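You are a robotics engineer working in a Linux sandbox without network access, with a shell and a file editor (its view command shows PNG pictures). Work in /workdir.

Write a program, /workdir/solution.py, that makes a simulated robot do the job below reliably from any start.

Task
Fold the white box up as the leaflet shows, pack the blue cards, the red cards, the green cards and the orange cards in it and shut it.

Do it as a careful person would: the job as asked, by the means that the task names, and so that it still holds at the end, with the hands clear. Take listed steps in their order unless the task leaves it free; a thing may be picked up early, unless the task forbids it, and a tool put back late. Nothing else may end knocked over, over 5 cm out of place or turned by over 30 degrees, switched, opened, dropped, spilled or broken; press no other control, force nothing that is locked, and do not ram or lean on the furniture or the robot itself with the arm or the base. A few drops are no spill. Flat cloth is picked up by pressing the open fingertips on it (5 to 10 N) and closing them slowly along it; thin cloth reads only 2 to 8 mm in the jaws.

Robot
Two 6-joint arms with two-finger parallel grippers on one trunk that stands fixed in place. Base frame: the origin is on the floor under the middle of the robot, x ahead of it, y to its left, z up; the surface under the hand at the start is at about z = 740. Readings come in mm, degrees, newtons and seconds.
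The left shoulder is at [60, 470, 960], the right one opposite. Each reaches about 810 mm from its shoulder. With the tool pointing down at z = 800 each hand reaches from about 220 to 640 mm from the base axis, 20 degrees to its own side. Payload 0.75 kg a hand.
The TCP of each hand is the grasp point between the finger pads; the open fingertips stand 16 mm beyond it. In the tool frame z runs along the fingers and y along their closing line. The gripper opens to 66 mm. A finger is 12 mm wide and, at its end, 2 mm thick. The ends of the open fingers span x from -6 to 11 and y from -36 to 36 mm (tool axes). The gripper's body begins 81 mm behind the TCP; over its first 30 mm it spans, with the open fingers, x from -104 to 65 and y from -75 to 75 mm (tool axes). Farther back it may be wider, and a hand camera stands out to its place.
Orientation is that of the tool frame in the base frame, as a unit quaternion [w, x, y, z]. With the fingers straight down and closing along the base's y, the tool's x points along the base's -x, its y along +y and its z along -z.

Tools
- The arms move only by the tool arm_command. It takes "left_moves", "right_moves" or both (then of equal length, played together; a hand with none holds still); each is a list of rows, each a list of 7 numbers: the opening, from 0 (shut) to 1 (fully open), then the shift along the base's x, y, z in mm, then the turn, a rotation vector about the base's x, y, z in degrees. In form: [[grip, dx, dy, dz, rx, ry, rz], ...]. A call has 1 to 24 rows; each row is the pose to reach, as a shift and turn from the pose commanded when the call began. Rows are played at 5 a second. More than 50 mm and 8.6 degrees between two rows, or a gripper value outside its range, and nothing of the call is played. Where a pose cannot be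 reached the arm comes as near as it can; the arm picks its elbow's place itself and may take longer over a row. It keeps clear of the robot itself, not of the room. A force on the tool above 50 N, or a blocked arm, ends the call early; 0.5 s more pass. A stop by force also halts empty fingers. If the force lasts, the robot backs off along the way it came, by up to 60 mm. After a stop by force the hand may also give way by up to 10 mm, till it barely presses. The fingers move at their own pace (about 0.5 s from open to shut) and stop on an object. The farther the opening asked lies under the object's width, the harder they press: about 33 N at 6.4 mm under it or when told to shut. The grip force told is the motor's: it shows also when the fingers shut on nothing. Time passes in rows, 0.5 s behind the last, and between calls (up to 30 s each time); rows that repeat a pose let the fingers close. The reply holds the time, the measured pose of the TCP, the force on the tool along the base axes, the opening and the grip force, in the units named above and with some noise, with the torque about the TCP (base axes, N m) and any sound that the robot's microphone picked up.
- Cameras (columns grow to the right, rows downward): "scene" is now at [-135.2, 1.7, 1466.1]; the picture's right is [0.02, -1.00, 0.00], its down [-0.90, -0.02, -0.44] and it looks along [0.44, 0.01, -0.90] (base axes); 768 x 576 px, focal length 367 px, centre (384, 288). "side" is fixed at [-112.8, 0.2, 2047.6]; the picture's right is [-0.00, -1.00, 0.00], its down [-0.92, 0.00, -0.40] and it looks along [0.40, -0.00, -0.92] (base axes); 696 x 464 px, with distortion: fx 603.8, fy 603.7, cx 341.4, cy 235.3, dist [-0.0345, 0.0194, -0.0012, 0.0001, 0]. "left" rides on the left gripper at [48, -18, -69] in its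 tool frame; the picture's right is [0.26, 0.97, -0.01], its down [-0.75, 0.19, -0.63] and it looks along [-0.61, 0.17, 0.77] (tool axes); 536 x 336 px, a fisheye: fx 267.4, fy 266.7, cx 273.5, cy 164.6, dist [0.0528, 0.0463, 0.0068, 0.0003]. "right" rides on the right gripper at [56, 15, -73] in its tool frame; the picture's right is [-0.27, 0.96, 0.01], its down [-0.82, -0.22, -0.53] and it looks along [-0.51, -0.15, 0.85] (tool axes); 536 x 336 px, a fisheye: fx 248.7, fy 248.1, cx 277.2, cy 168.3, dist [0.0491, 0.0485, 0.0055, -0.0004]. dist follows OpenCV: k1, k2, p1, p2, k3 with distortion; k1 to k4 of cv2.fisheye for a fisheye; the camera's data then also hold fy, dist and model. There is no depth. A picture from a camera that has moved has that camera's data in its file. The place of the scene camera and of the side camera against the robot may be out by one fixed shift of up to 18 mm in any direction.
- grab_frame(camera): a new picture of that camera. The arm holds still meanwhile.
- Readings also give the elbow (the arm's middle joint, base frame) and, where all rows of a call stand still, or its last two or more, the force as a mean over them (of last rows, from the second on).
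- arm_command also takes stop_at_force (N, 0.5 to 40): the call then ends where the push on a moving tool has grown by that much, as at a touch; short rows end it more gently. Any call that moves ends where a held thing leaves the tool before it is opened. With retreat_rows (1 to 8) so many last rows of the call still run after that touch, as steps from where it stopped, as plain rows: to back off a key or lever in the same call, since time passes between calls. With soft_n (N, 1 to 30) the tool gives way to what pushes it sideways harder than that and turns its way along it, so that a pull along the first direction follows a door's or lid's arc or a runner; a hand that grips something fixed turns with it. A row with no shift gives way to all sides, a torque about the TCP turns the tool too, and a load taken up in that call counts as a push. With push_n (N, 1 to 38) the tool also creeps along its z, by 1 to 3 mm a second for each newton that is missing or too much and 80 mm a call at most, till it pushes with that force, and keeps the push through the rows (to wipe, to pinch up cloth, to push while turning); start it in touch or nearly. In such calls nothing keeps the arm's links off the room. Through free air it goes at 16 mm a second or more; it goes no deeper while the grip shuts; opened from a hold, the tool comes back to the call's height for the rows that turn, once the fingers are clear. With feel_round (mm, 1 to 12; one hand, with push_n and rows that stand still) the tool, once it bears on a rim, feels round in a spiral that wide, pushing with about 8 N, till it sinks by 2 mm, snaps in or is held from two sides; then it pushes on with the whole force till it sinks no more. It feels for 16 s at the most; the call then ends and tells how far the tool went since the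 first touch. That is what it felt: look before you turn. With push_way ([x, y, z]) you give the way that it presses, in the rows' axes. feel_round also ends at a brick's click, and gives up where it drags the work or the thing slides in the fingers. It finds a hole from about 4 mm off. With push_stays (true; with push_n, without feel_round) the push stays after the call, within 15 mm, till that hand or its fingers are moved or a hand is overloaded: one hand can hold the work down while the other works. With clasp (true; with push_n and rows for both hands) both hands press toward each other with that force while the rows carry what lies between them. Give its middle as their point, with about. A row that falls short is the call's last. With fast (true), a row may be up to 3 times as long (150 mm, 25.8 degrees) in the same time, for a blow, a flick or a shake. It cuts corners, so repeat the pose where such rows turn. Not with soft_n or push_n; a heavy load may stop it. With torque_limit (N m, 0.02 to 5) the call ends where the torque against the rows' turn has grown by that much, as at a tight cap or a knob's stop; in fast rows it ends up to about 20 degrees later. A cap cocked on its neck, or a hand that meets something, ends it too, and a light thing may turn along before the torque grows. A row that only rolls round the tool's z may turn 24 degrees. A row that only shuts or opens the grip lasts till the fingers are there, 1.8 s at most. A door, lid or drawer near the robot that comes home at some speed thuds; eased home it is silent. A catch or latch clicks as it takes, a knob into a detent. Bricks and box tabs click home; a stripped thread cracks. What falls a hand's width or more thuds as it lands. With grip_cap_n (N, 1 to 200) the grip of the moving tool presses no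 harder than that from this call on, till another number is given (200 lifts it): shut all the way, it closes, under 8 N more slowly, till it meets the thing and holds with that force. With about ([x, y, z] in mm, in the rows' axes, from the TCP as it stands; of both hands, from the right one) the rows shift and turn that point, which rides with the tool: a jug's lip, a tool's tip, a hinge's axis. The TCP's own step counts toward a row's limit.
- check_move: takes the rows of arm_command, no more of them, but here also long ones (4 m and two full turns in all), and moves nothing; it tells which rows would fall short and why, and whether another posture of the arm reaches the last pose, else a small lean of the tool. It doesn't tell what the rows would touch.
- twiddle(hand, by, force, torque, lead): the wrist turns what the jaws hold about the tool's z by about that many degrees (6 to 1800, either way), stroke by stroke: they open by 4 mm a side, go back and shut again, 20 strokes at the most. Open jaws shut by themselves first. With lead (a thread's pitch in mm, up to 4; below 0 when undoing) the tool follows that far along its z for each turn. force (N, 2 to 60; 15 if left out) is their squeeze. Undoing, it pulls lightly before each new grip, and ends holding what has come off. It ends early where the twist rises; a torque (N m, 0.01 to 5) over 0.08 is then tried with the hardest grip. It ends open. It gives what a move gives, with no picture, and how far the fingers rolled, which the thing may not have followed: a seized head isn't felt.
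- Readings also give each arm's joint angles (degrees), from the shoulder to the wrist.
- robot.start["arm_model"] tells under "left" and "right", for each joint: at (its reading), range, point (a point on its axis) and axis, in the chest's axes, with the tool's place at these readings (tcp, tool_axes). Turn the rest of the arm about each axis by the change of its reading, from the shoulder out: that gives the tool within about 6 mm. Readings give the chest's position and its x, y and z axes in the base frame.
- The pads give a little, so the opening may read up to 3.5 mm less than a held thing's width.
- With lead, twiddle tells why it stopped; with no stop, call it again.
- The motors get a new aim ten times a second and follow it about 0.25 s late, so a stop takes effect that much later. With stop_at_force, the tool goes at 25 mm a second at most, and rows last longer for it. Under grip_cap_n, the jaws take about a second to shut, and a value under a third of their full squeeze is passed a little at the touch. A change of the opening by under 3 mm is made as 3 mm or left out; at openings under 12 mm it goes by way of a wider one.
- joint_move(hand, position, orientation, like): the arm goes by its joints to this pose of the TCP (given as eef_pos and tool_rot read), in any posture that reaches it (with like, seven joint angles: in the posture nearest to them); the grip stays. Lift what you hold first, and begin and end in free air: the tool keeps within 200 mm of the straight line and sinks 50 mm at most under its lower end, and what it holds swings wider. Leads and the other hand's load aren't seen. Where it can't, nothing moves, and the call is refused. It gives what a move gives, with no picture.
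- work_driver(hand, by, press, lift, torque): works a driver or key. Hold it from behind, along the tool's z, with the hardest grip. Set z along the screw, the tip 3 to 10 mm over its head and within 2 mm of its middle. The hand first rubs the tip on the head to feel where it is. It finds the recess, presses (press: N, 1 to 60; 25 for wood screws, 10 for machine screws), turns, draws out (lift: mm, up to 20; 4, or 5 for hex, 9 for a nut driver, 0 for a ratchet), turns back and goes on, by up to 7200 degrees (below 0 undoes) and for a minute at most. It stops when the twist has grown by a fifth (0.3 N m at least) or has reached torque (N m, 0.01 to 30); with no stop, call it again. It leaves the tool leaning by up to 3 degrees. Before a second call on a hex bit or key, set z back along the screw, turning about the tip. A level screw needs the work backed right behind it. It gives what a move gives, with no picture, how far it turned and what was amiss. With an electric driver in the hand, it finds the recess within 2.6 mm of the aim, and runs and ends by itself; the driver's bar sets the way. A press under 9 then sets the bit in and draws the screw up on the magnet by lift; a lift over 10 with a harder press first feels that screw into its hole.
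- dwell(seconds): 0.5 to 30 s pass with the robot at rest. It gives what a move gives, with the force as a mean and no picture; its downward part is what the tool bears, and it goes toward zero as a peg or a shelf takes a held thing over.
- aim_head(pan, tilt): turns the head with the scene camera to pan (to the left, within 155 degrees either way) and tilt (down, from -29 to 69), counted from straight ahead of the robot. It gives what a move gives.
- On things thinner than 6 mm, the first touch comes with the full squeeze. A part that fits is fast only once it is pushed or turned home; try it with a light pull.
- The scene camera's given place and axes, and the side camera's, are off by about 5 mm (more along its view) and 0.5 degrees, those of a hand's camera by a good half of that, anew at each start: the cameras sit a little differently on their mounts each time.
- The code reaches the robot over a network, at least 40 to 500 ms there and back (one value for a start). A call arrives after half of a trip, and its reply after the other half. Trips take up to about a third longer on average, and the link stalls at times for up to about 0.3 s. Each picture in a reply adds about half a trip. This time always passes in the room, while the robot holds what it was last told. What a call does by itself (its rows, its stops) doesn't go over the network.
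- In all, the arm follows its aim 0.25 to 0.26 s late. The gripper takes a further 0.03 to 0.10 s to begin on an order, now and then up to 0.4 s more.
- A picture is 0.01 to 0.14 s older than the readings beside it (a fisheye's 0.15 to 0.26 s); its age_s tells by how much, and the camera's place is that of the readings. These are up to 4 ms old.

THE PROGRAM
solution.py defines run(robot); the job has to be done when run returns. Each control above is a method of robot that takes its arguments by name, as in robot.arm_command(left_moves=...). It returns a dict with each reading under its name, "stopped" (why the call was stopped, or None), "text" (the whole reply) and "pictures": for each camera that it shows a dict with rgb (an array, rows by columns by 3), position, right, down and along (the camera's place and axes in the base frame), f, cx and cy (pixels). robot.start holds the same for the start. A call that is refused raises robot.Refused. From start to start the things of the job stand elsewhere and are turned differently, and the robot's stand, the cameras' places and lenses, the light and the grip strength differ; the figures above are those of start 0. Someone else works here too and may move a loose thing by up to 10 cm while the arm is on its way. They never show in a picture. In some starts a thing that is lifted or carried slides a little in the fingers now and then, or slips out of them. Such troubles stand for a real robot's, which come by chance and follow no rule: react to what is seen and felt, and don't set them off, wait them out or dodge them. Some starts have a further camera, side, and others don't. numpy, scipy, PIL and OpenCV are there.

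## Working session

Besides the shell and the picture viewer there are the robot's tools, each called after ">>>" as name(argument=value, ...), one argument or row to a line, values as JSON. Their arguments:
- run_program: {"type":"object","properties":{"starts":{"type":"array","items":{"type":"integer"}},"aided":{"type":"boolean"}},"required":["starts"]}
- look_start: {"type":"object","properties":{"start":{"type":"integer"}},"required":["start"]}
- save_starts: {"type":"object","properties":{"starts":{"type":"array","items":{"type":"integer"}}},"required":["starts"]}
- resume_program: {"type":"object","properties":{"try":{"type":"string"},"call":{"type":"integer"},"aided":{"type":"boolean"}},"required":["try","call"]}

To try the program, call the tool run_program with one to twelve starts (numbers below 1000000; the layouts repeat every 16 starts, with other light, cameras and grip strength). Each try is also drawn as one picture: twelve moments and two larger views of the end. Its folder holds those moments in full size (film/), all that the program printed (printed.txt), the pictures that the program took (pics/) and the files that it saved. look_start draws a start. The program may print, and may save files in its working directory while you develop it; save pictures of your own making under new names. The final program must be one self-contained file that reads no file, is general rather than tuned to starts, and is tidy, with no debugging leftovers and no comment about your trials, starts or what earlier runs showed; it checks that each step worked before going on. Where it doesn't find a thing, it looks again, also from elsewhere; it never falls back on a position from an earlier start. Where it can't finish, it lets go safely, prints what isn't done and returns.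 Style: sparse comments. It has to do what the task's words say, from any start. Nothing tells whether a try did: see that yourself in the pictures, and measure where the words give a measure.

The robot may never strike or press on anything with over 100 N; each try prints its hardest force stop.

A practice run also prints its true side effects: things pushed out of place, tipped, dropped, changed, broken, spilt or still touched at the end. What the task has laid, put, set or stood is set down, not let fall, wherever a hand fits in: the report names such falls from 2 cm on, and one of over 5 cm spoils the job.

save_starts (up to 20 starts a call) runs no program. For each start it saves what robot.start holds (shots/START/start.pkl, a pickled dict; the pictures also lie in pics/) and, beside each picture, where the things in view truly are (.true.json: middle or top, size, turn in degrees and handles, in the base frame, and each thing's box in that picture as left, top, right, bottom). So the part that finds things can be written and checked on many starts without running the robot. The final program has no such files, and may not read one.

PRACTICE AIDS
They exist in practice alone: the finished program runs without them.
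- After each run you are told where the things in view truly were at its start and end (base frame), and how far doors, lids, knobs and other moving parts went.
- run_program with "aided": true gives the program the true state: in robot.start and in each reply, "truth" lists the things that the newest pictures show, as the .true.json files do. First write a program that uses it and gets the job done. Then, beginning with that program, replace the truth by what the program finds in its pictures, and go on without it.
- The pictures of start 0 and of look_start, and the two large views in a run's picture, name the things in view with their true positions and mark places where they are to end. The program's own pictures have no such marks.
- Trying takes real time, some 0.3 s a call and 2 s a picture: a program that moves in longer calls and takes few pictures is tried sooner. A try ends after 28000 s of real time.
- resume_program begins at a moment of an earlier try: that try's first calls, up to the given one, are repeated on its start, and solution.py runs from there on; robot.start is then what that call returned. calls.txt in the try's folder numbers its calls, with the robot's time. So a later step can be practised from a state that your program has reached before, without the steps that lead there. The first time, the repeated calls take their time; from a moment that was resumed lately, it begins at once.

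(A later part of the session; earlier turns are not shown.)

```bash
cd /workdir && sed -n 1240,1560p solution.py
```

```text
        view.rgb = cv2.morphologyEx(view.rgb, cv2.MORPH_OPEN, np.ones((7, 7)))
        yaws = heading(pack.pose[:, 0]) + np.arange(-90, 90, 5)
        pack = fit_pack(view, pack.place, yaws, 40, 2, (0.93, 1, 1.07), 0.005)
        score = pack.score
        pack = fit_pack(view, pack.place, heading(pack.pose[:, 0]) + np.arange(-4, 5), 5, 1)
        change = difference(pack.pose, self.packs[colour].pose)
        as_known = norm(change[:2]) < 15 and abs(change[5]) < 15
        expect(score > (1.1 if as_known else 1.35), f'the {colour} cards were moved')
        self.packs[colour] = pack
        return as_known

    def bring_near(self, arm, colour):
        """Moves a far pack toward the shoulder, if need be with the fingertips hooked behind it."""
        def blocked(shift):
            swept = np.vstack([pack.footprint(), pack.footprint(20) + shift])
            return sum(overlap(swept, other) for other in others)

        def hook(place):
            lean = np.interp(norm((arm.points[1] - place)[:2]), (540, 690), (0, 36))
            return Aim.at(frame(place), UP * 6,
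                          (lean * cos(home), lean * sin(home), 10 * arm.side), 0)

        pack = self.packs[colour]
        home = heading(arm.points[1] - pack.place)
        others = self.box.corners() + [p.footprint() for c, p in self.packs.items() if c != colour]
        shift = min((rot(UP * (home + turn)) @ [length, 0, 0] for length in (90, 70)
                     for turn in (0, 15, -15, 30, -30, 45, -45)), key=blocked)
        goal, way = frame(shift) @ pack.pose, unit(shift)
        if self.plan_carry(arm, pack.pose, goal, 8):
            return self.carry_pack(colour, goal, 8)
        edge = ((pack.footprint() - pack.place) @ way).min()
        aims = [hook(pack.place + s * way) for s in np.arange(edge - 30, edge + norm(shift), 6)]
        aims = [aim for aim in aims if arm.strain(aim) < 125]
        expect(aims, f'the {colour} cards are out of reach')
        self.move({arm: self.way(arm, aims[0].moved(UP * 25), 70)}, step=30)
        self.move({arm: [*aims, aims[-1].moved(UP * 30 - 8 * way)]}, step=8)
        self.move({arm: self.rise(arm)})
        self.find_packs()

    def lower(self, arm, aim, heights):
        """Goes down in stages, since the arm is stiff near its shoulder, till the hand bears."""
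        for height in heights:
            self.move({arm: [aim.moved(UP * height)]}, step=6)
            if arm.force[2] < -12:
                break

    def take_pack(self, arm, colour, goal, height):
        doubted = False
        for _ in range(7):
            plan = self.plan_carry(arm, self.seen(colour).pose, goal, height)
            if not plan:
                self.bring_near(arm, colour)
                continue
            start, end, lean = plan
            back = np.interp(lean, (-35, -10, 30), (100, 15, 55))
            hover = self.on_pack(start @ frame((-back, 0, 0)), max(lean, -10), height=58)
            self.move({arm: self.way(arm, hover, 70)}, step=30, rest=2)
            if self.inspect(arm, colour):
                break
            doubted = not doubted
            if doubted:
                self.move({arm: self.rise(arm, 130)})
                self.find_packs()
        else:
            raise Trouble(f'the {colour} cards are out of reach')
        pack = self.packs[colour]
        turn = wrap(heading(pack.pose[:, 0]) - heading(start[:, 0]), 180)
        pose = frame(pack.place, start[:3, :3] @ rot(UP * turn))
        self.move({arm: [self.on_pack(pose, lean, height=56)]}, step=12)
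        for aside in (0, 2.5, -2.5, 6, -6):
            grasp = self.on_pack(pose @ frame((0, aside, 0)), lean)
            self.move({arm: [grasp.moved(UP * 25)]}, step=12)
            self.rig.settle(arm)
            self.lower(arm, grasp, (9, 0))
            if arm.pose[2, 3] < grasp.pose[2, 3] + 8:
                break
        else:
            raise Trouble(f'a finger landed on the {colour} cards')
        self.move({arm: [grasp.moved(gap=0)]}, rest=3)
        expect(44 < arm.gap < 64, f'the {colour} cards are not between the fingers')
        return end, lean

    def carry_pack(self, colour, goal, height):
        """Takes a pack and sets it down at a goal, coming to it at that height over the table."""
        def check():
            expect(arm.gap > width - 4, f'the {colour} cards slipped out of the fingers')

        def carry_to(down):
            self.move({arm: [self.raised(arm.aim, height + 5)]}, step=12)
            check()
            self.move({arm: self.swing(arm.aim, self.raised(down, height + 5))}, step=20)
            self.rig.settle(arm)
            check()
            self.lower(arm, down, (24, 9, 0))
            self.move({arm: [arm.aim.moved(force=-3 * UP)]})
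            check()
            expect(arm.pose[2, 3] < down.pose[2, 3] + 16, f'the {colour} cards caught on something')

        arm = self.arm_for(self.seen(colour))
        end, lean = self.take_pack(arm, colour, goal, height)
        width, source = arm.gap, arm.aim
        try:
            carry_to(self.on_pack(end, lean, 0))
        except Trouble:
            check()
            carry_to(source)
            raise
        self.move({arm: [arm.aim.moved(gap=min(OPEN, width + 8))]}, rest=3)
        self.move({arm: self.rise(arm)}, step=15)
        self.packs[colour] = Pack(end, (width + 1.2) / PACK[1])


# ----------------------------------------------------------------- the job

class Job(Bench):
    # panel: (width, angle to fold to, least angle at rest, place along the crease,
    #         stance of the folding hand, point and stance of the holding hand)
    FLAPS = {
        'near side': (49.2, 140, 55, -38, (-8, 30, -90), (62, -50), (0, -25, 90)),
        'far side': (49.2, 146, 55, -52, (6, -26, 90), (-58, -35), (0, 31, -90)),
        'near wing': (41.9, 182, 84, 4, (-8, -30, 90), (65, 226), (0, 28, -90)),
        'far wing': (41.9, 178, 84, 10, (6, 30, -90), (-58, 195), (0, -30, 90)),
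        'flap': (41.0, 126, 42, 0, (0, 12, 0), (0, 143), (-5, -31, 0)),
    }
    # panel: (the panel by which the box is tipped over its crease, the place on that one,
    #         the stance of the hand there, the share of the tilt that this hand follows)
    LEVERS = {
        'near side': ('far side', -50, (6, -25, 90), 0.3),
        'far side': ('near side', 35, (0, 28, -90), 0.3),
        'near wing': ('far wing', 12, (6, 29, -90), 0.3),
        'far wing': ('near side', 30, (0, -22, 90), 0.9),
        'flap': ('near side', 20, (0, -22, 90), 0.7),
    }
    # ear: (stance of the folding hand, point and stance of the holding hand)
    EARS = {
        'near front ear': ((2, -15, 90), (-58, 50), (0, 22, 90)),
        'near back ear': ((2, 35, -90), (-56, -28), (0, -12, -90)),
        'far front ear': ((0, -25, 90), (60, 50), (0, 30, 90)),
        'far back ear': ((-12, 38, -90), (60, -25), (0, -18, -90)),
    }

    def steps(self):
        """Each step: what it is, how it is done, how it is checked, and what these two take."""
        def folds(action, names):
            return [(f'folding the {name}', action, self.is_folded, name) for name in names]

        return [('finding the box', self.calibrate, None),
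                ('laying the box ready', self.lay_ready, None, -75, 30),
                *folds(self.fold_flap, ('near side', 'far side')),
                *folds(self.fold_ear, self.EARS),
                ('raising the front wall', self.raise_front, self.is_raised),
                ('locking the inner wall', self.lock_front, self.is_locked),
                *folds(self.fold_flap, ('near wing', 'far wing', 'flap')),
                *((f'packing the {colour} cards', self.pack, self.is_packed, colour)
                  for colour in HUES),
                ('squaring the wings', self.square_wings, None),
                ('lifting the back wall', self.raise_back, self.is_back_raised),
                ('shutting the lid', self.shut, self.is_shut)]

    def insist(self, what, action, check, *args, tries=7):
        def attempt(call, *args):
            try:
                return call(*args) in (None, True)
            except (Trouble, self.rig.robot.Refused, ValueError, cv2.error) as trouble:
                print(f'{what}: {trouble}')
                if call != self.let_go:
                    attempt(self.let_go)
                return False

        for _ in range(tries):
            smooth = attempt(action, *args)
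            if attempt(check, *args) if check else smooth:
                return
        raise Unfinished(what)

    def lay_ready(self, y=-75, spare=0, reach=(415, 426)):
        edge = np.polyval(self.table_edge, (y + 25) * self.lid_arm.side)
        self.slide_box(np.clip(edge + 108, *reach), y, spare)

    def is_folded(self, name):
        shapes = [{name: angle} for angle in range(0, 125, 4)]
        if name in self.FLAPS:
            self.look(shapes)
            return self.box.angles[name] > self.FLAPS[name][2]
        self.look(shapes, [{PANELS[name][0]: angle} for angle in range(58, 83, 4)])
        return self.box.angles[name] > 70

    # --------------------------------------------- sides, wings and lid flap

    def margin(self, name):
        """How far a flat panel's cut edge lies within the table's near edge."""
        width, _, _, place, *_ = self.FLAPS[name]
        x, y, _ = apply(self.box.pose, self.spot(name, 0, width, place)[0])
        return x - np.polyval(self.table_edge, y)

    def on_panel(self, name, point, gap, force=(0, 0, 0), level=False):
        """The outer fingertip of the folding hand on a point.

        At the table's near edge the hand is held almost level: the inner fingertip
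        then rests on the board and keeps the outer one from dropping over that edge.
        """
        stance = self.FLAPS[name][4]
        finger = np.sign(attitude(*stance)[:, 1] @ crease(name)[1])
        if level and -11 < self.margin(name) < 22:
            stance = (-2.7, *stance[1:])
        return self.aim(point, stance, gap, finger, force)

    def break_crease(self, name, holder, arm):
        """Pins a panel to the table and tips the box over its crease, by a wall or a cut edge."""
        def tipped(angle, force=0):
            turn, lean = rot(-angle * axis), stance + follow * angle * toward
            return self.aim(hinge + turn @ (point - hinge), lean, gap, finger, -force * turn @ out)

        handle, place, stance, follow = self.LEVERS[name]
        (hinge, toward, axis), out = crease(name), crease(handle)[1]
        finger = np.sign(attitude(*stance)[:, 1] @ out)
        if 'near' in name:
            point = self.spot(handle, 0, self.FLAPS[handle][0], place)[0] - 5 * UP
            off, gap, squeeze = 7, 58, 12
        else:
            point, off, gap, squeeze = self.spot(handle, 90, 31, place)[0], 36, 0, 0
        clear = self.aim(point + off * out + UP, stance, 64, finger)
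        pin, pinning = self.FLAPS[name][3:5]
        self.hold(holder, self.spot(name, 0, 12, pin)[0][:2], np.multiply(pinning, (0.3, 1, 1)))
        self.move({arm: self.way(arm, clear.moved(14 * UP))})
        self.move({arm: [clear, tipped(0)]}, step=4)
        self.move({arm: [tipped(0, squeeze)],
                   holder: [self.push(holder, 0.6 * squeeze * out - 28 * UP)]}, rest=2)
        self.move({arm: [tipped(a, squeeze) for a in range(2, 39, 4)]}, step=6)
        lost = arm.gap < 0.7 or norm(difference(arm.pose, arm.aim.pose)[:3]) > 25
        expect(not lost, f'the {handle} slipped off the fingers')
        self.move({arm: [tipped(a, squeeze) for a in range(32, -1, -4)]}, step=10)
        self.move({arm: [tipped(0)], holder: [self.push(holder, -28 * UP)]})
        self.move({holder: [holder.aim.moved(), holder.aim.moved(10 * UP)]})
        self.move({arm: [clear.moved(4 * UP)]}, step=4, rest=2)
        self.box.angles[name] = 8
        self.withdraw(arm, holder)
        self.locate()

    def pry(self, name, arm, holder):
        """Breaks the crease of a panel that overhangs the table, by pressing its cut edge up."""
        def edge(angle, squeeze, lift=3):
            point = self.spot(name, angle, width, place)[0]
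            return self.on_panel(name, point - 6 * UP, 62, lift * UP - squeeze * out)

        (width, _, _, place, *_), out = self.FLAPS[name], crease(name)[1]
        self.move({arm: [edge(0, 7, 0), edge(0, 17, 0)],
                   holder: [holder.aim] * 3 + [self.push(holder, 9 * out - 30 * UP)]}, step=3)
        self.move({arm: [edge(10, 17), edge(19, 16)]}, step=2)
        self.move({arm: [edge(27, 11), edge(36, 5)], holder: [self.push(holder, -28 * UP)]}, step=2)

    def fold_flap(self, name):
        """Breaks a panel's crease, gets a fingertip under its edge and turns it over."""
        def arc(angle, force):
            point, along, across = self.spot(name, angle, width - 13 * (angle >= 80), place)
            push = across * min(1, angle / 100 + 0.2) - along * (angle < 50)
            return self.on_panel(name, point - 10 * UP * (angle < 80),
                                 np.interp(angle, (50, 135), (64, 24)), force * push)

        width, most, _, place, stance, *held = self.FLAPS[name]
        arm, holder = [self.front_arm, self.lid_arm][::1 if stance[1] < 0 else -1]
        start, out, _ = self.spot(name, 0, width, place)
        self.lay_ready(-75 if 'side' in name else -125)
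        if self.box.angles[name] < 5 and self.margin(name) > -11:
            self.break_crease(name, arm, holder)
            self.lay_ready(-75 if 'side' in name else -125)
        self.hold(holder, *held)
        self.move({arm: self.way(arm, self.on_panel(name, start + 7 * out + 5 * UP, 64))})
        self.move({arm: [self.on_panel(name, start + 5 * out, 64, -3 * UP, level=True),
                         self.on_panel(name, start, 62, -3 * UP - 7 * out, level=True)]}, step=4)
        if self.box.angles[name] < 5:
            self.pry(name, arm, holder)
        self.move({arm: [arc(a, 5) for a in np.linspace(18, most, 9)]}, step=6)
        self.move({arm: [arc(a, 0) for a in np.linspace(most, most / 2 - 12, 6)]}, step=10)
        self.box.angles[name] = most / 2
        self.withdraw(arm, holder)

    # ------------------------------------------------------------------ ears

    def fold_ear(self, name):
        """Sweeps an ear round and pinches it flat on its side, so that it springs back square."""
        def at(angle, depth, gap, side, force=0):
            point, _, across = self.spot(name, angle, 33, 4 * s, depth, **{PANELS[name][0]: side})
            return self.aim((*point[:2], 31), stance, gap, finger, force * across * [1, 1, 0])

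        stance, *held = self.EARS[name]
        arm, holder = [self.front_arm, self.lid_arm][::1 if 'front' in name else -1]
        s = ENDS[name.split()[0]]
        finger = -s * np.sign(attitude(*stance)[0, 1])
        self.lay_ready()
        self.hold(holder, *held, gap=60, force=30)
        self.move({arm: self.way(arm, at(0, -28, 5, 66))})
        self.move({arm: [at(0, -12, 5, 83, 1), at(15, -12, 5, 83, 3), at(40, -12, 20, 83, 2)]}, 8)
        self.move({arm: [at(60, -10, 40, 80, 1.5), at(90, -9, 60, 72, 1.5)]}, step=8)
        self.move({arm: [at(115, -8, 58, 72, 1), at(140, -5, 40, 80)]}, step=8)
        self.move({arm: [at(160, -2, 26, 80), at(172, -1.5, 4, 81)]}, step=5, rest=3)
        self.move({arm: [at(160, -2, 26, 80), at(140, -5, 45, 80), at(115, -8, 58, 72),
                         at(90, -9, 60, 68), at(70, -10, 60, 66)]}, step=8)
        self.box.angles[name] = 90
        self.withdraw(arm, holder)

    # ------------------------------------------------------------ front wall

    FRONTS = [{'front': front, 'top': top, 'inner': inner}
              for front in (0, 8, 16, 24, 30, 36, 42, 48, 56, 66, 78, 90)
              for top, inner in ((0, 0), (16, 2), (32, 4), (45, 4), (58, 4), (70, 4), (82, 4),
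                                 (10, 82), (55, 56), (82, 56), (84, 96))]

    def on_side(self, u, gap, height=3, finger=0, force=0):
        return self.aim((u, 25, height), (0, 22, 90), gap, finger, -force * UP)

    def take_side(self):
        """Pinches the near side upright and pins the box to the table by it."""
        arm, side = self.lid_arm, self.on_side
        self.move({arm: self.way(arm, side(-116, 52, 78), 100)}, step=30)
        self.confirm()
        self.move({arm: [side(-116, 52, 6)]})
        self.move({arm: [side(-98, 44, 3, -1, 6), side(-104, 8, 3, -1, 6), side(-106, 0, force=6),
                         side(-106, 0, force=28)]}, step=4, rest=1)
        expect(arm.gap > 0.7, 'the near side is not between the fingers')
        slack, self.box.angles['near side'] = self.box.angles['near side'], 90
```

```bash
cd /workdir && sed -n 1560,1860p solution.py; cmp solution.py runs/095_start243/solution.py && echo SAME; python3 -m pyflakes solution.py 2>&1 | head
```

```text
        slack, self.box.angles['near side'] = self.box.angles['near side'], 90
        self.locate()
        self.box.angles['near side'] = slack

    def free_side(self):
        arm, side = self.lid_arm, self.on_side
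        self.move({arm: [side(-106, 0, 4)]}, rest=1)
        self.move({arm: [side(-106, 14, 7)]}, rest=1)
        self.move({arm: [side(-106, 14, 17), side(-114, 48, 23)]}, step=6, rest=1)
        self.withdraw(arm)

    def raise_front(self):
        """Stands the front wall up and creases the inner wall so that it stays bent over."""
        def push(front, top=0, force=3):
            reach = np.interp(front, (45, 80), (52, 44))
            point, along, across = self.spot('top', top, reach, front=front)
            return self.aim(point + [0, 3.5, -9], (0, np.interp(front, (50, 90), (-22, -5)), 0), 64,
                            -1, force * across - 4 * along * (front < 45))

        arm, holder = self.front_arm, self.lid_arm
        self.lay_ready(-125)
        self.take_side()
        self.move({arm: self.way(arm, self.aim((0, -194, 12), (0, -22, 0), 64, -1))})
        self.move({holder: [self.on_side(-106, 0), self.on_side(-106, 0, 25)],
                   arm: [self.aim((0, -192, 0), (0, -22, 0), 64, -1)]}, step=6)
        self.work_against(holder, arm, [push(6, force=0), push(8, force=0)], 4)
        self.move({holder: [self.on_side(-106, 0), self.on_side(-106, 0, force=28)]}, step=6)
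        self.work_against(holder, arm, [push(a) for a in (15, 22, 30, 38)], 5)
        self.work_against(holder, arm, [push(a, force=2) for a in range(50, 91, 10)], 8)
        for force in (5, 9, 13):
            self.work_against(holder, arm, [push(90, 32, force)], 4, 1)
            if self.tip(arm, -1)[1] > -55:
                break
        self.crease_top(arm, holder)
        self.move({arm: self.rise(arm, 115)}, step=15)
        self.free_side()

    def crease_top(self, arm, holder):
        """Takes the inner wall, lays the front wall back by it and presses the two together."""
        def handle(front, lean, gap=0):
            point = self.spot('front', front, 49.3, 40, 0)[0]
            return self.aim(point + [0, 30 * sin(lean), 30 * cos(lean)], (0, lean, 0), gap)

        def press(top, lean, gap, force=0):
            point, _, across = self.spot('top', top, 32, 40, front=0)
            return self.aim(point, (0, lean, 0), gap, -1, force * across)

        self.work_against(holder, arm, [handle(72, 15, 40)], 8)
        self.move({arm: [handle(72, 15)]}, rest=3)
        if arm.gap > 0.7:
            self.move({arm: [handle(a, 38 - 0.3 * a) for a in (60, 45, 30, 15, 0)]}, step=7)
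            self.move({arm: [press(130, 36, 14), press(145, 20, 26, 3), press(160, 5, 28, 6),
                             press(175, 0, 28, 8)]}, step=5, rest=1)
            self.move({arm: [press(top, 0, 38) for top in (170, 145, 120, 90)]}, step=8)
            self.box.angles.update(front=20, top=82, inner=4)

    def is_raised(self):
        self.look(self.FRONTS)
        return self.box.angles['front'] > 10 and self.box.angles['top'] > 60

    def lock_front(self):
        """Rolls the inner wall over the ears while both sides are kept upright."""
        arm, holder = self.front_arm, self.lid_arm
        self.lay_ready(-125)
        self.take_side()
        self.square_corner(arm, holder)
        if self.roll_in(arm, holder) and self.flatten(arm, holder):
            self.press_home(arm)
        self.move({arm: [self.push(arm, -8 * UP)]}, grip_cap_n=200)
        self.free_side()
        self.move({arm: [arm.aim.moved(3 * UP), arm.aim.moved(3 * UP, gap=OPEN)]}, rest=3)
        self.move({arm: self.rise(arm, 100)}, step=10)

    def square_corner(self, arm, holder):
        """One finger stands the far side up, the other the front wall, whose top traps the ears."""
        def corner(u, angle, inward=0, forward=0):
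            _, v, z = self.spot('front', angle, 49.3, depth=0)[0]
            return self.aim((u, v - 7.5, z - 19), (0, 0, -40), 64, -1, (-inward, forward, 0))

        self.move({arm: self.way(arm, self.aim((100, -146, 8), (0, 0, -40), 64, -1), 100)})
        self.work_against(holder, arm, [corner(100, 28), corner(99, 40, 0, 2.5),
                                        corner(98, 52, 0, 3.5), corner(73, 52, 6, 3.5)], 5, 1)
        self.work_against(holder, arm, [corner(73, 70, 4.5, 8), corner(73, 90, 3, 10)], 5, 1)
        self.work_against(holder, arm, [
            corner(73, 90, 0, 8), self.aim((73, -87, 32), (-24, -25, -50), 66, -1, (0, 8, 0)),
            self.aim((71, -83.5, 32), (0, -38, 0), 66, -1, (0, 8, 0))], 6)

    def roll_in(self, arm, holder):
        """One finger backs the front wall while the other turns the inner wall down onto it."""
        def roll(v, z, forward, down):
            span = v + 83.5, max(0, z - 31)
            return self.aim((70, v, z), (0, -heading(span), 0), norm(span), 1, (0, forward, -down))

        self.work_against(holder, arm, [roll(-48, 68, 8, 0), roll(-49.5, 54, 7.5, 2)], 5, 1)
        self.work_against(holder, arm, [roll(-49, 44, 7, 7), roll(-51, 36, 5, 9),
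                                        roll(-55, 29, 3, 7)], 4, 1)
        return self.tip(arm, 1)[2] < 42 and arm.gap < 42

    def flatten(self, arm, holder):
        """Squeezes the inner wall upright by its edge.

        Leaning out lets that edge slide down the pad; rocking eases the tabs over the floor.
        """
        def foot(width, lean, gap, force, height=3):
            aim = self.aim((26, width - 82, height), (0, lean, 0), max(gap, width + 0.3 * lean), 1)
            return aim.moved(gap=gap, force=-force * UP)

        self.work_against(holder, arm, [foot(28, -8, 40, 12, 6)], 5)
        self.move({arm: [foot(20, -8, gap, 6, 5) for gap in (30, 0)]}, step=5, rest=2)
        for turn in range(9):
            width = min(arm.gap, 28)
            for force in (9, 14, 20):
                self.work_against(holder, arm, [foot(width, 12, width + 12, force)], 5)
                if self.tip(arm, 1)[2] < 5:
                    break
            width = np.clip(width - 3, 9, 23)
            self.move({arm: [foot(width, 12, gap, 8) for gap in (width + 4, width + 4, 0)]}, 5, 2)
            width = max(9, arm.gap - 6)
            self.move({arm: [foot(width, a, 0, 3, 6.5 - a / 4) for a in range(10, -1, -1)]}, rest=1)
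            if arm.gap < 10 or turn > 1 and arm.gap > 33:
                break
        return 5 < arm.gap < 10

    def press_home(self, arm):
        """Pinches the double wall and strokes it down till the tabs click into their slots."""
        def wall(height, gap, force=0):
            return self.aim((26, -78.2, height), (0, 0, 0), gap, force=-force * UP)

        self.move({arm: [wall(5, 0)]}, rest=5, grip_cap_n=6)
        for squeeze in (10, 18, 200):
            self.move({arm: [arm.aim.moved(2 * UP, gap=14)]}, rest=2)
            self.move({arm: [wall(24, 14)]}, step=6)
            self.move({arm: [wall(24, 0)]}, rest=4, grip_cap_n=squeeze)
            for force in (14, 22, 29, 35, 40):
                self.move({arm: [wall(21, 0, force)]}, rest=2)
                if self.rig.clicks >= 2 or self.tip(arm)[2] < 15:
                    break
            self.move({arm: [wall(self.tip(arm)[2], 0)]})
            if self.rig.clicks >= 2:
                break
        self.box.angles.update({'front': 90, 'top': 84, 'inner': 96,
                                'near side': 90, 'far side': 90})

    def is_locked(self):
        self.look(self.FRONTS, *([{f'{end} side': a} for a in range(62, 95, 4)] for end in ENDS))
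        if self.box.angles['front'] < 80:
            self.rig.clicks = 0
        return self.rig.clicks > 0

    # --------------------------------------------------------------- packing

    def pack(self, colour):
        """The packs go in two stacks of two."""
        self.lay_ready(-25, reach=(400, 418))
        self.find_packs()
        below = [pack.place + UP * pack.size[2] for pack in self.packed.values()]
        u = (-40, 40, 40, -40)[len(below)]
        level = max([BOARD] + [top[2] for top in below if top[0] * u > 0])
        goal = frame(apply(self.box.pose, (u, 6, level)), rot(UP * heading(self.box.pose[:, 1])))
        self.carry_pack(colour, goal, 64)
        self.packed[colour] = Pack(inv(self.box.pose) @ goal, self.packs.pop(colour).scale)

    def is_packed(self, colour):
        self.park()
        view = self.locate()
        pack = self.packed.pop(colour, None)
        if pack and shows_colour(view, self.box, pack, colour):
            self.packed[colour] = pack
        return colour in self.packed

    # ------------------------------------------------------------------- lid

    WINGS = 'near wing', 'far wing'
    LIDS = [{'back': back, 'lid': lid, 'flap': 90 if lid > 70 else 60} for back, lid in (
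        *product(range(0, 49, 8), (0, 20, 35)), *product(range(44, 77, 8), range(44, 61, 4)),
        (82, 62), (86, 76), (87, 80), (87, 84), (88, 88), (88, 93))]

    def square_wings(self):
        """A wing that has been pushed open since it was folded would land on the side."""
        for name in self.WINGS:
            if not self.is_folded(name):
                self.fold_flap(name)
                expect(self.is_folded(name), f'the {name} stands open')

    def raise_back(self):
        """Breaks the back wall's crease by lifting the lid by its flap."""
        def by_flap(angle, force=0, gap=0):
            point, _, across = self.spot('back', angle, 202, depth=0)
            lean = 20 - 0.7 * angle
            return self.aim(point + [0, 20 * sin(lean), 20 * cos(lean)], (0, lean, 0), gap,
                            force=force * across)

        arm, holder = self.lid_arm, self.front_arm
        self.lay_ready(-25, reach=(400, 418))
        stack = max(pack.place[2] + pack.size[2] for pack in self.packed.values())
        self.hold(holder, (-40, -15), (-10, -30, 0), 0, 22, stack)
        self.move({arm: self.way(arm, by_flap(0, gap=44), 110)})
        self.move({arm: [by_flap(0)]}, rest=2)
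        expect(arm.gap > 0.7, 'the flap is not between the fingers')
        self.move({arm: [by_flap(a, 1) for a in range(10, 61, 10)]}, step=12)
        self.move({arm: [by_flap(a) for a in (50, 40, 30, 22)]}, step=14)
        self.move({arm: [arm.aim.moved(gap=60)]}, rest=2)
        self.box.angles['back'] = 18
        self.withdraw(arm, holder, height=135)

    def is_back_raised(self):
        self.look(self.LIDS)
        return self.spot('lid', self.box.angles['lid'], 153)[0][2] > 35

    def behind(self, back, lid, force=(0, 0, 0), off=0):
        """One fingertip on the lid's outside; once that leans in, the other backs the box."""
        if back + lid < 89:
            edge = self.spot('lid', lid, 153, back=back)[0]
            return self.aim(edge + [0, off - 4, -22], (0, 40, 0), np.clip(edge[2] - 80, 0, 64), -1)
        point = self.spot('lid', lid, 55, depth=-3 - off, back=back)[0]
        lean = np.degrees(np.arccos(max(cos(40), (83.5 - point[1]) / 64)))
        return self.aim(point, (0, lean, 0), 64, -1, force)

    def before(self, v, z, lean, force=(0, 0, 0)):
        """Both fingertips side by side, coming from the front with their leading corners."""
        return self.aim((0, v - 5 * cos(lean), z - 10 * sin(lean)), (0, -lean, 90), 60, force=force)

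    def shut(self):
        """Pushes the lid over and tucks its flap in; the hands take turns at backing the box."""
        arm, helper = self.lid_arm, self.front_arm
        back, lid = self.box.angles['back'], self.box.angles['lid']
        self.move({arm: [self.behind(back, lid, off=45).moved(70 * UP)],
                   helper: [self.before(-125, 130, 45), self.before(-115, 75, 45)]}, step=30)
        self.confirm()
        if back + lid < 166:
            self.push_over(arm, helper, back, min(lid, 58))
            self.tuck(arm, helper)
        self.move({helper: [self.before(-50, 105, 35)]})
        self.move({helper: [self.before(-50, 72, 35, -2 * UP)]}, step=6)
        self.move({arm: [self.behind(90, 64, off=40)]}, step=10)
        for force in (3, 6, 10):
            self.move({helper: [self.before(-50, 58, 35, -force * UP)]}, step=3, rest=1)
            if not 55 < self.tip(helper)[2] < 62:
                break
        self.move({helper: [self.before(-50, z, 35) for z in (60, 75, 100)]}, step=6)
        self.box.angles.update(self.LIDS[-1])

    def push_over(self, arm, helper, back, lid):
        behind = self.behind
        self.move({arm: [behind(back, lid, off=45)], helper: [self.before(-95, 42, 45)]})
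        self.move({helper: [self.before(-84, 42, 45)]}, step=4)
        self.move({arm: [behind(a, lid) for a in (*np.arange(back, 85, 10), 88, 90)]}, step=12)
        self.move({arm: [behind(90, a, (0, -2.5 * cos(a), -2.5 * sin(a)))
                         for a in np.linspace(lid, 64, 7)]}, step=5)
        expect(difference(arm.pose, arm.aim.pose)[2] < 9, 'the lid does not come down')
        self.move({helper: [self.before(-125, 50, 45), self.before(-130, 100, 25)]})
        self.box.angles.update(back=90, lid=59, flap=60)

    def tuck(self, arm, helper):
        """Bends the flap down and takes it in behind the front wall; the lid comes along."""
        def glance(lids, flaps):
            self.move({helper: [self.before(-115, 125, 20)]}, rest=2)
            self.measure([self.rig.view('scene'), self.rig.view(helper.hand)],
                         [{'back': 90 - a, 'lid': lid + a} for a in (0, 5) for lid in lids],
                         [{'flap': flap} for flap in flaps])
            return map(self.box.angles.get, ('back', 'lid', 'flap'))

        def on_flap(lid, flap, force):
            _, v, z = self.spot('flap', flap, 36, 0, -3, lid=lid)[0]
            return self.before(v, max(58, z), 20, (0, force, 0))

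        back, lid, flap = glance(range(48, 69), range(30, 71, 5))
        ajar = back + lid - 86
        self.move({helper: [on_flap(lid, flap - 25, 0)]})
        self.move({helper: [on_flap(lid, flap + (104 - flap) * k / 5, 0.7 * k) for k in range(6)],
                   arm: [self.behind(90, ajar, (0, -1 - 0.6 * k, -2)) for k in range(6)]}, rest=1)
        self.move({helper: [on_flap(a, 108, 3.5) for a in np.linspace(lid, 166 - back, 6)],
                   arm: [*(self.behind(90, a, (0, -4, -3)) for a in np.linspace(ajar, 79, 6)),
                         self.behind(90, 82, (0, -4, -4))]}, rest=2)
        self.move({helper: [self.before(-80, 60, 20), self.before(-95, 70, 20)],
                   arm: [self.behind(90, 82, -4 * UP)]}, step=8)
        self.box.angles.update(back=90, lid=80, flap=95)
        back, lid, flap = glance(range(72, 88), (40, 50, 55, 60, 95))
        expect(back + lid > 166.5 and flap > 72, 'the flap did not go in')

    def is_shut(self):
        views = self.look(self.LIDS)
        inside = self.box.bent(dict.fromkeys(self.WINGS, 90))
        outside = [inside.bent({name: angle}) for name in self.WINGS for angle in (0, -20)]
        return (inside.angles['back'] + inside.angles['lid'] > 175.5
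                and max(support(views, box) for box in outside) < support(views, inside) + 30)


def run(robot):
    job = Job(robot)
    steps = job.steps()
    try:
        while steps:
            job.insist(*steps[0])
            steps.pop(0)
    except Unfinished:
        print('Not done:', ', '.join(step[0] for step in steps))
    try:
        job.park()
    except Trouble as trouble:
        print(f'parking the hands: {trouble}')
SAME
python3.13: No module named pyflakes
```

```bash
cd /workdir && cmp solution.py final_095.py && echo ok
```

```text
ok
```

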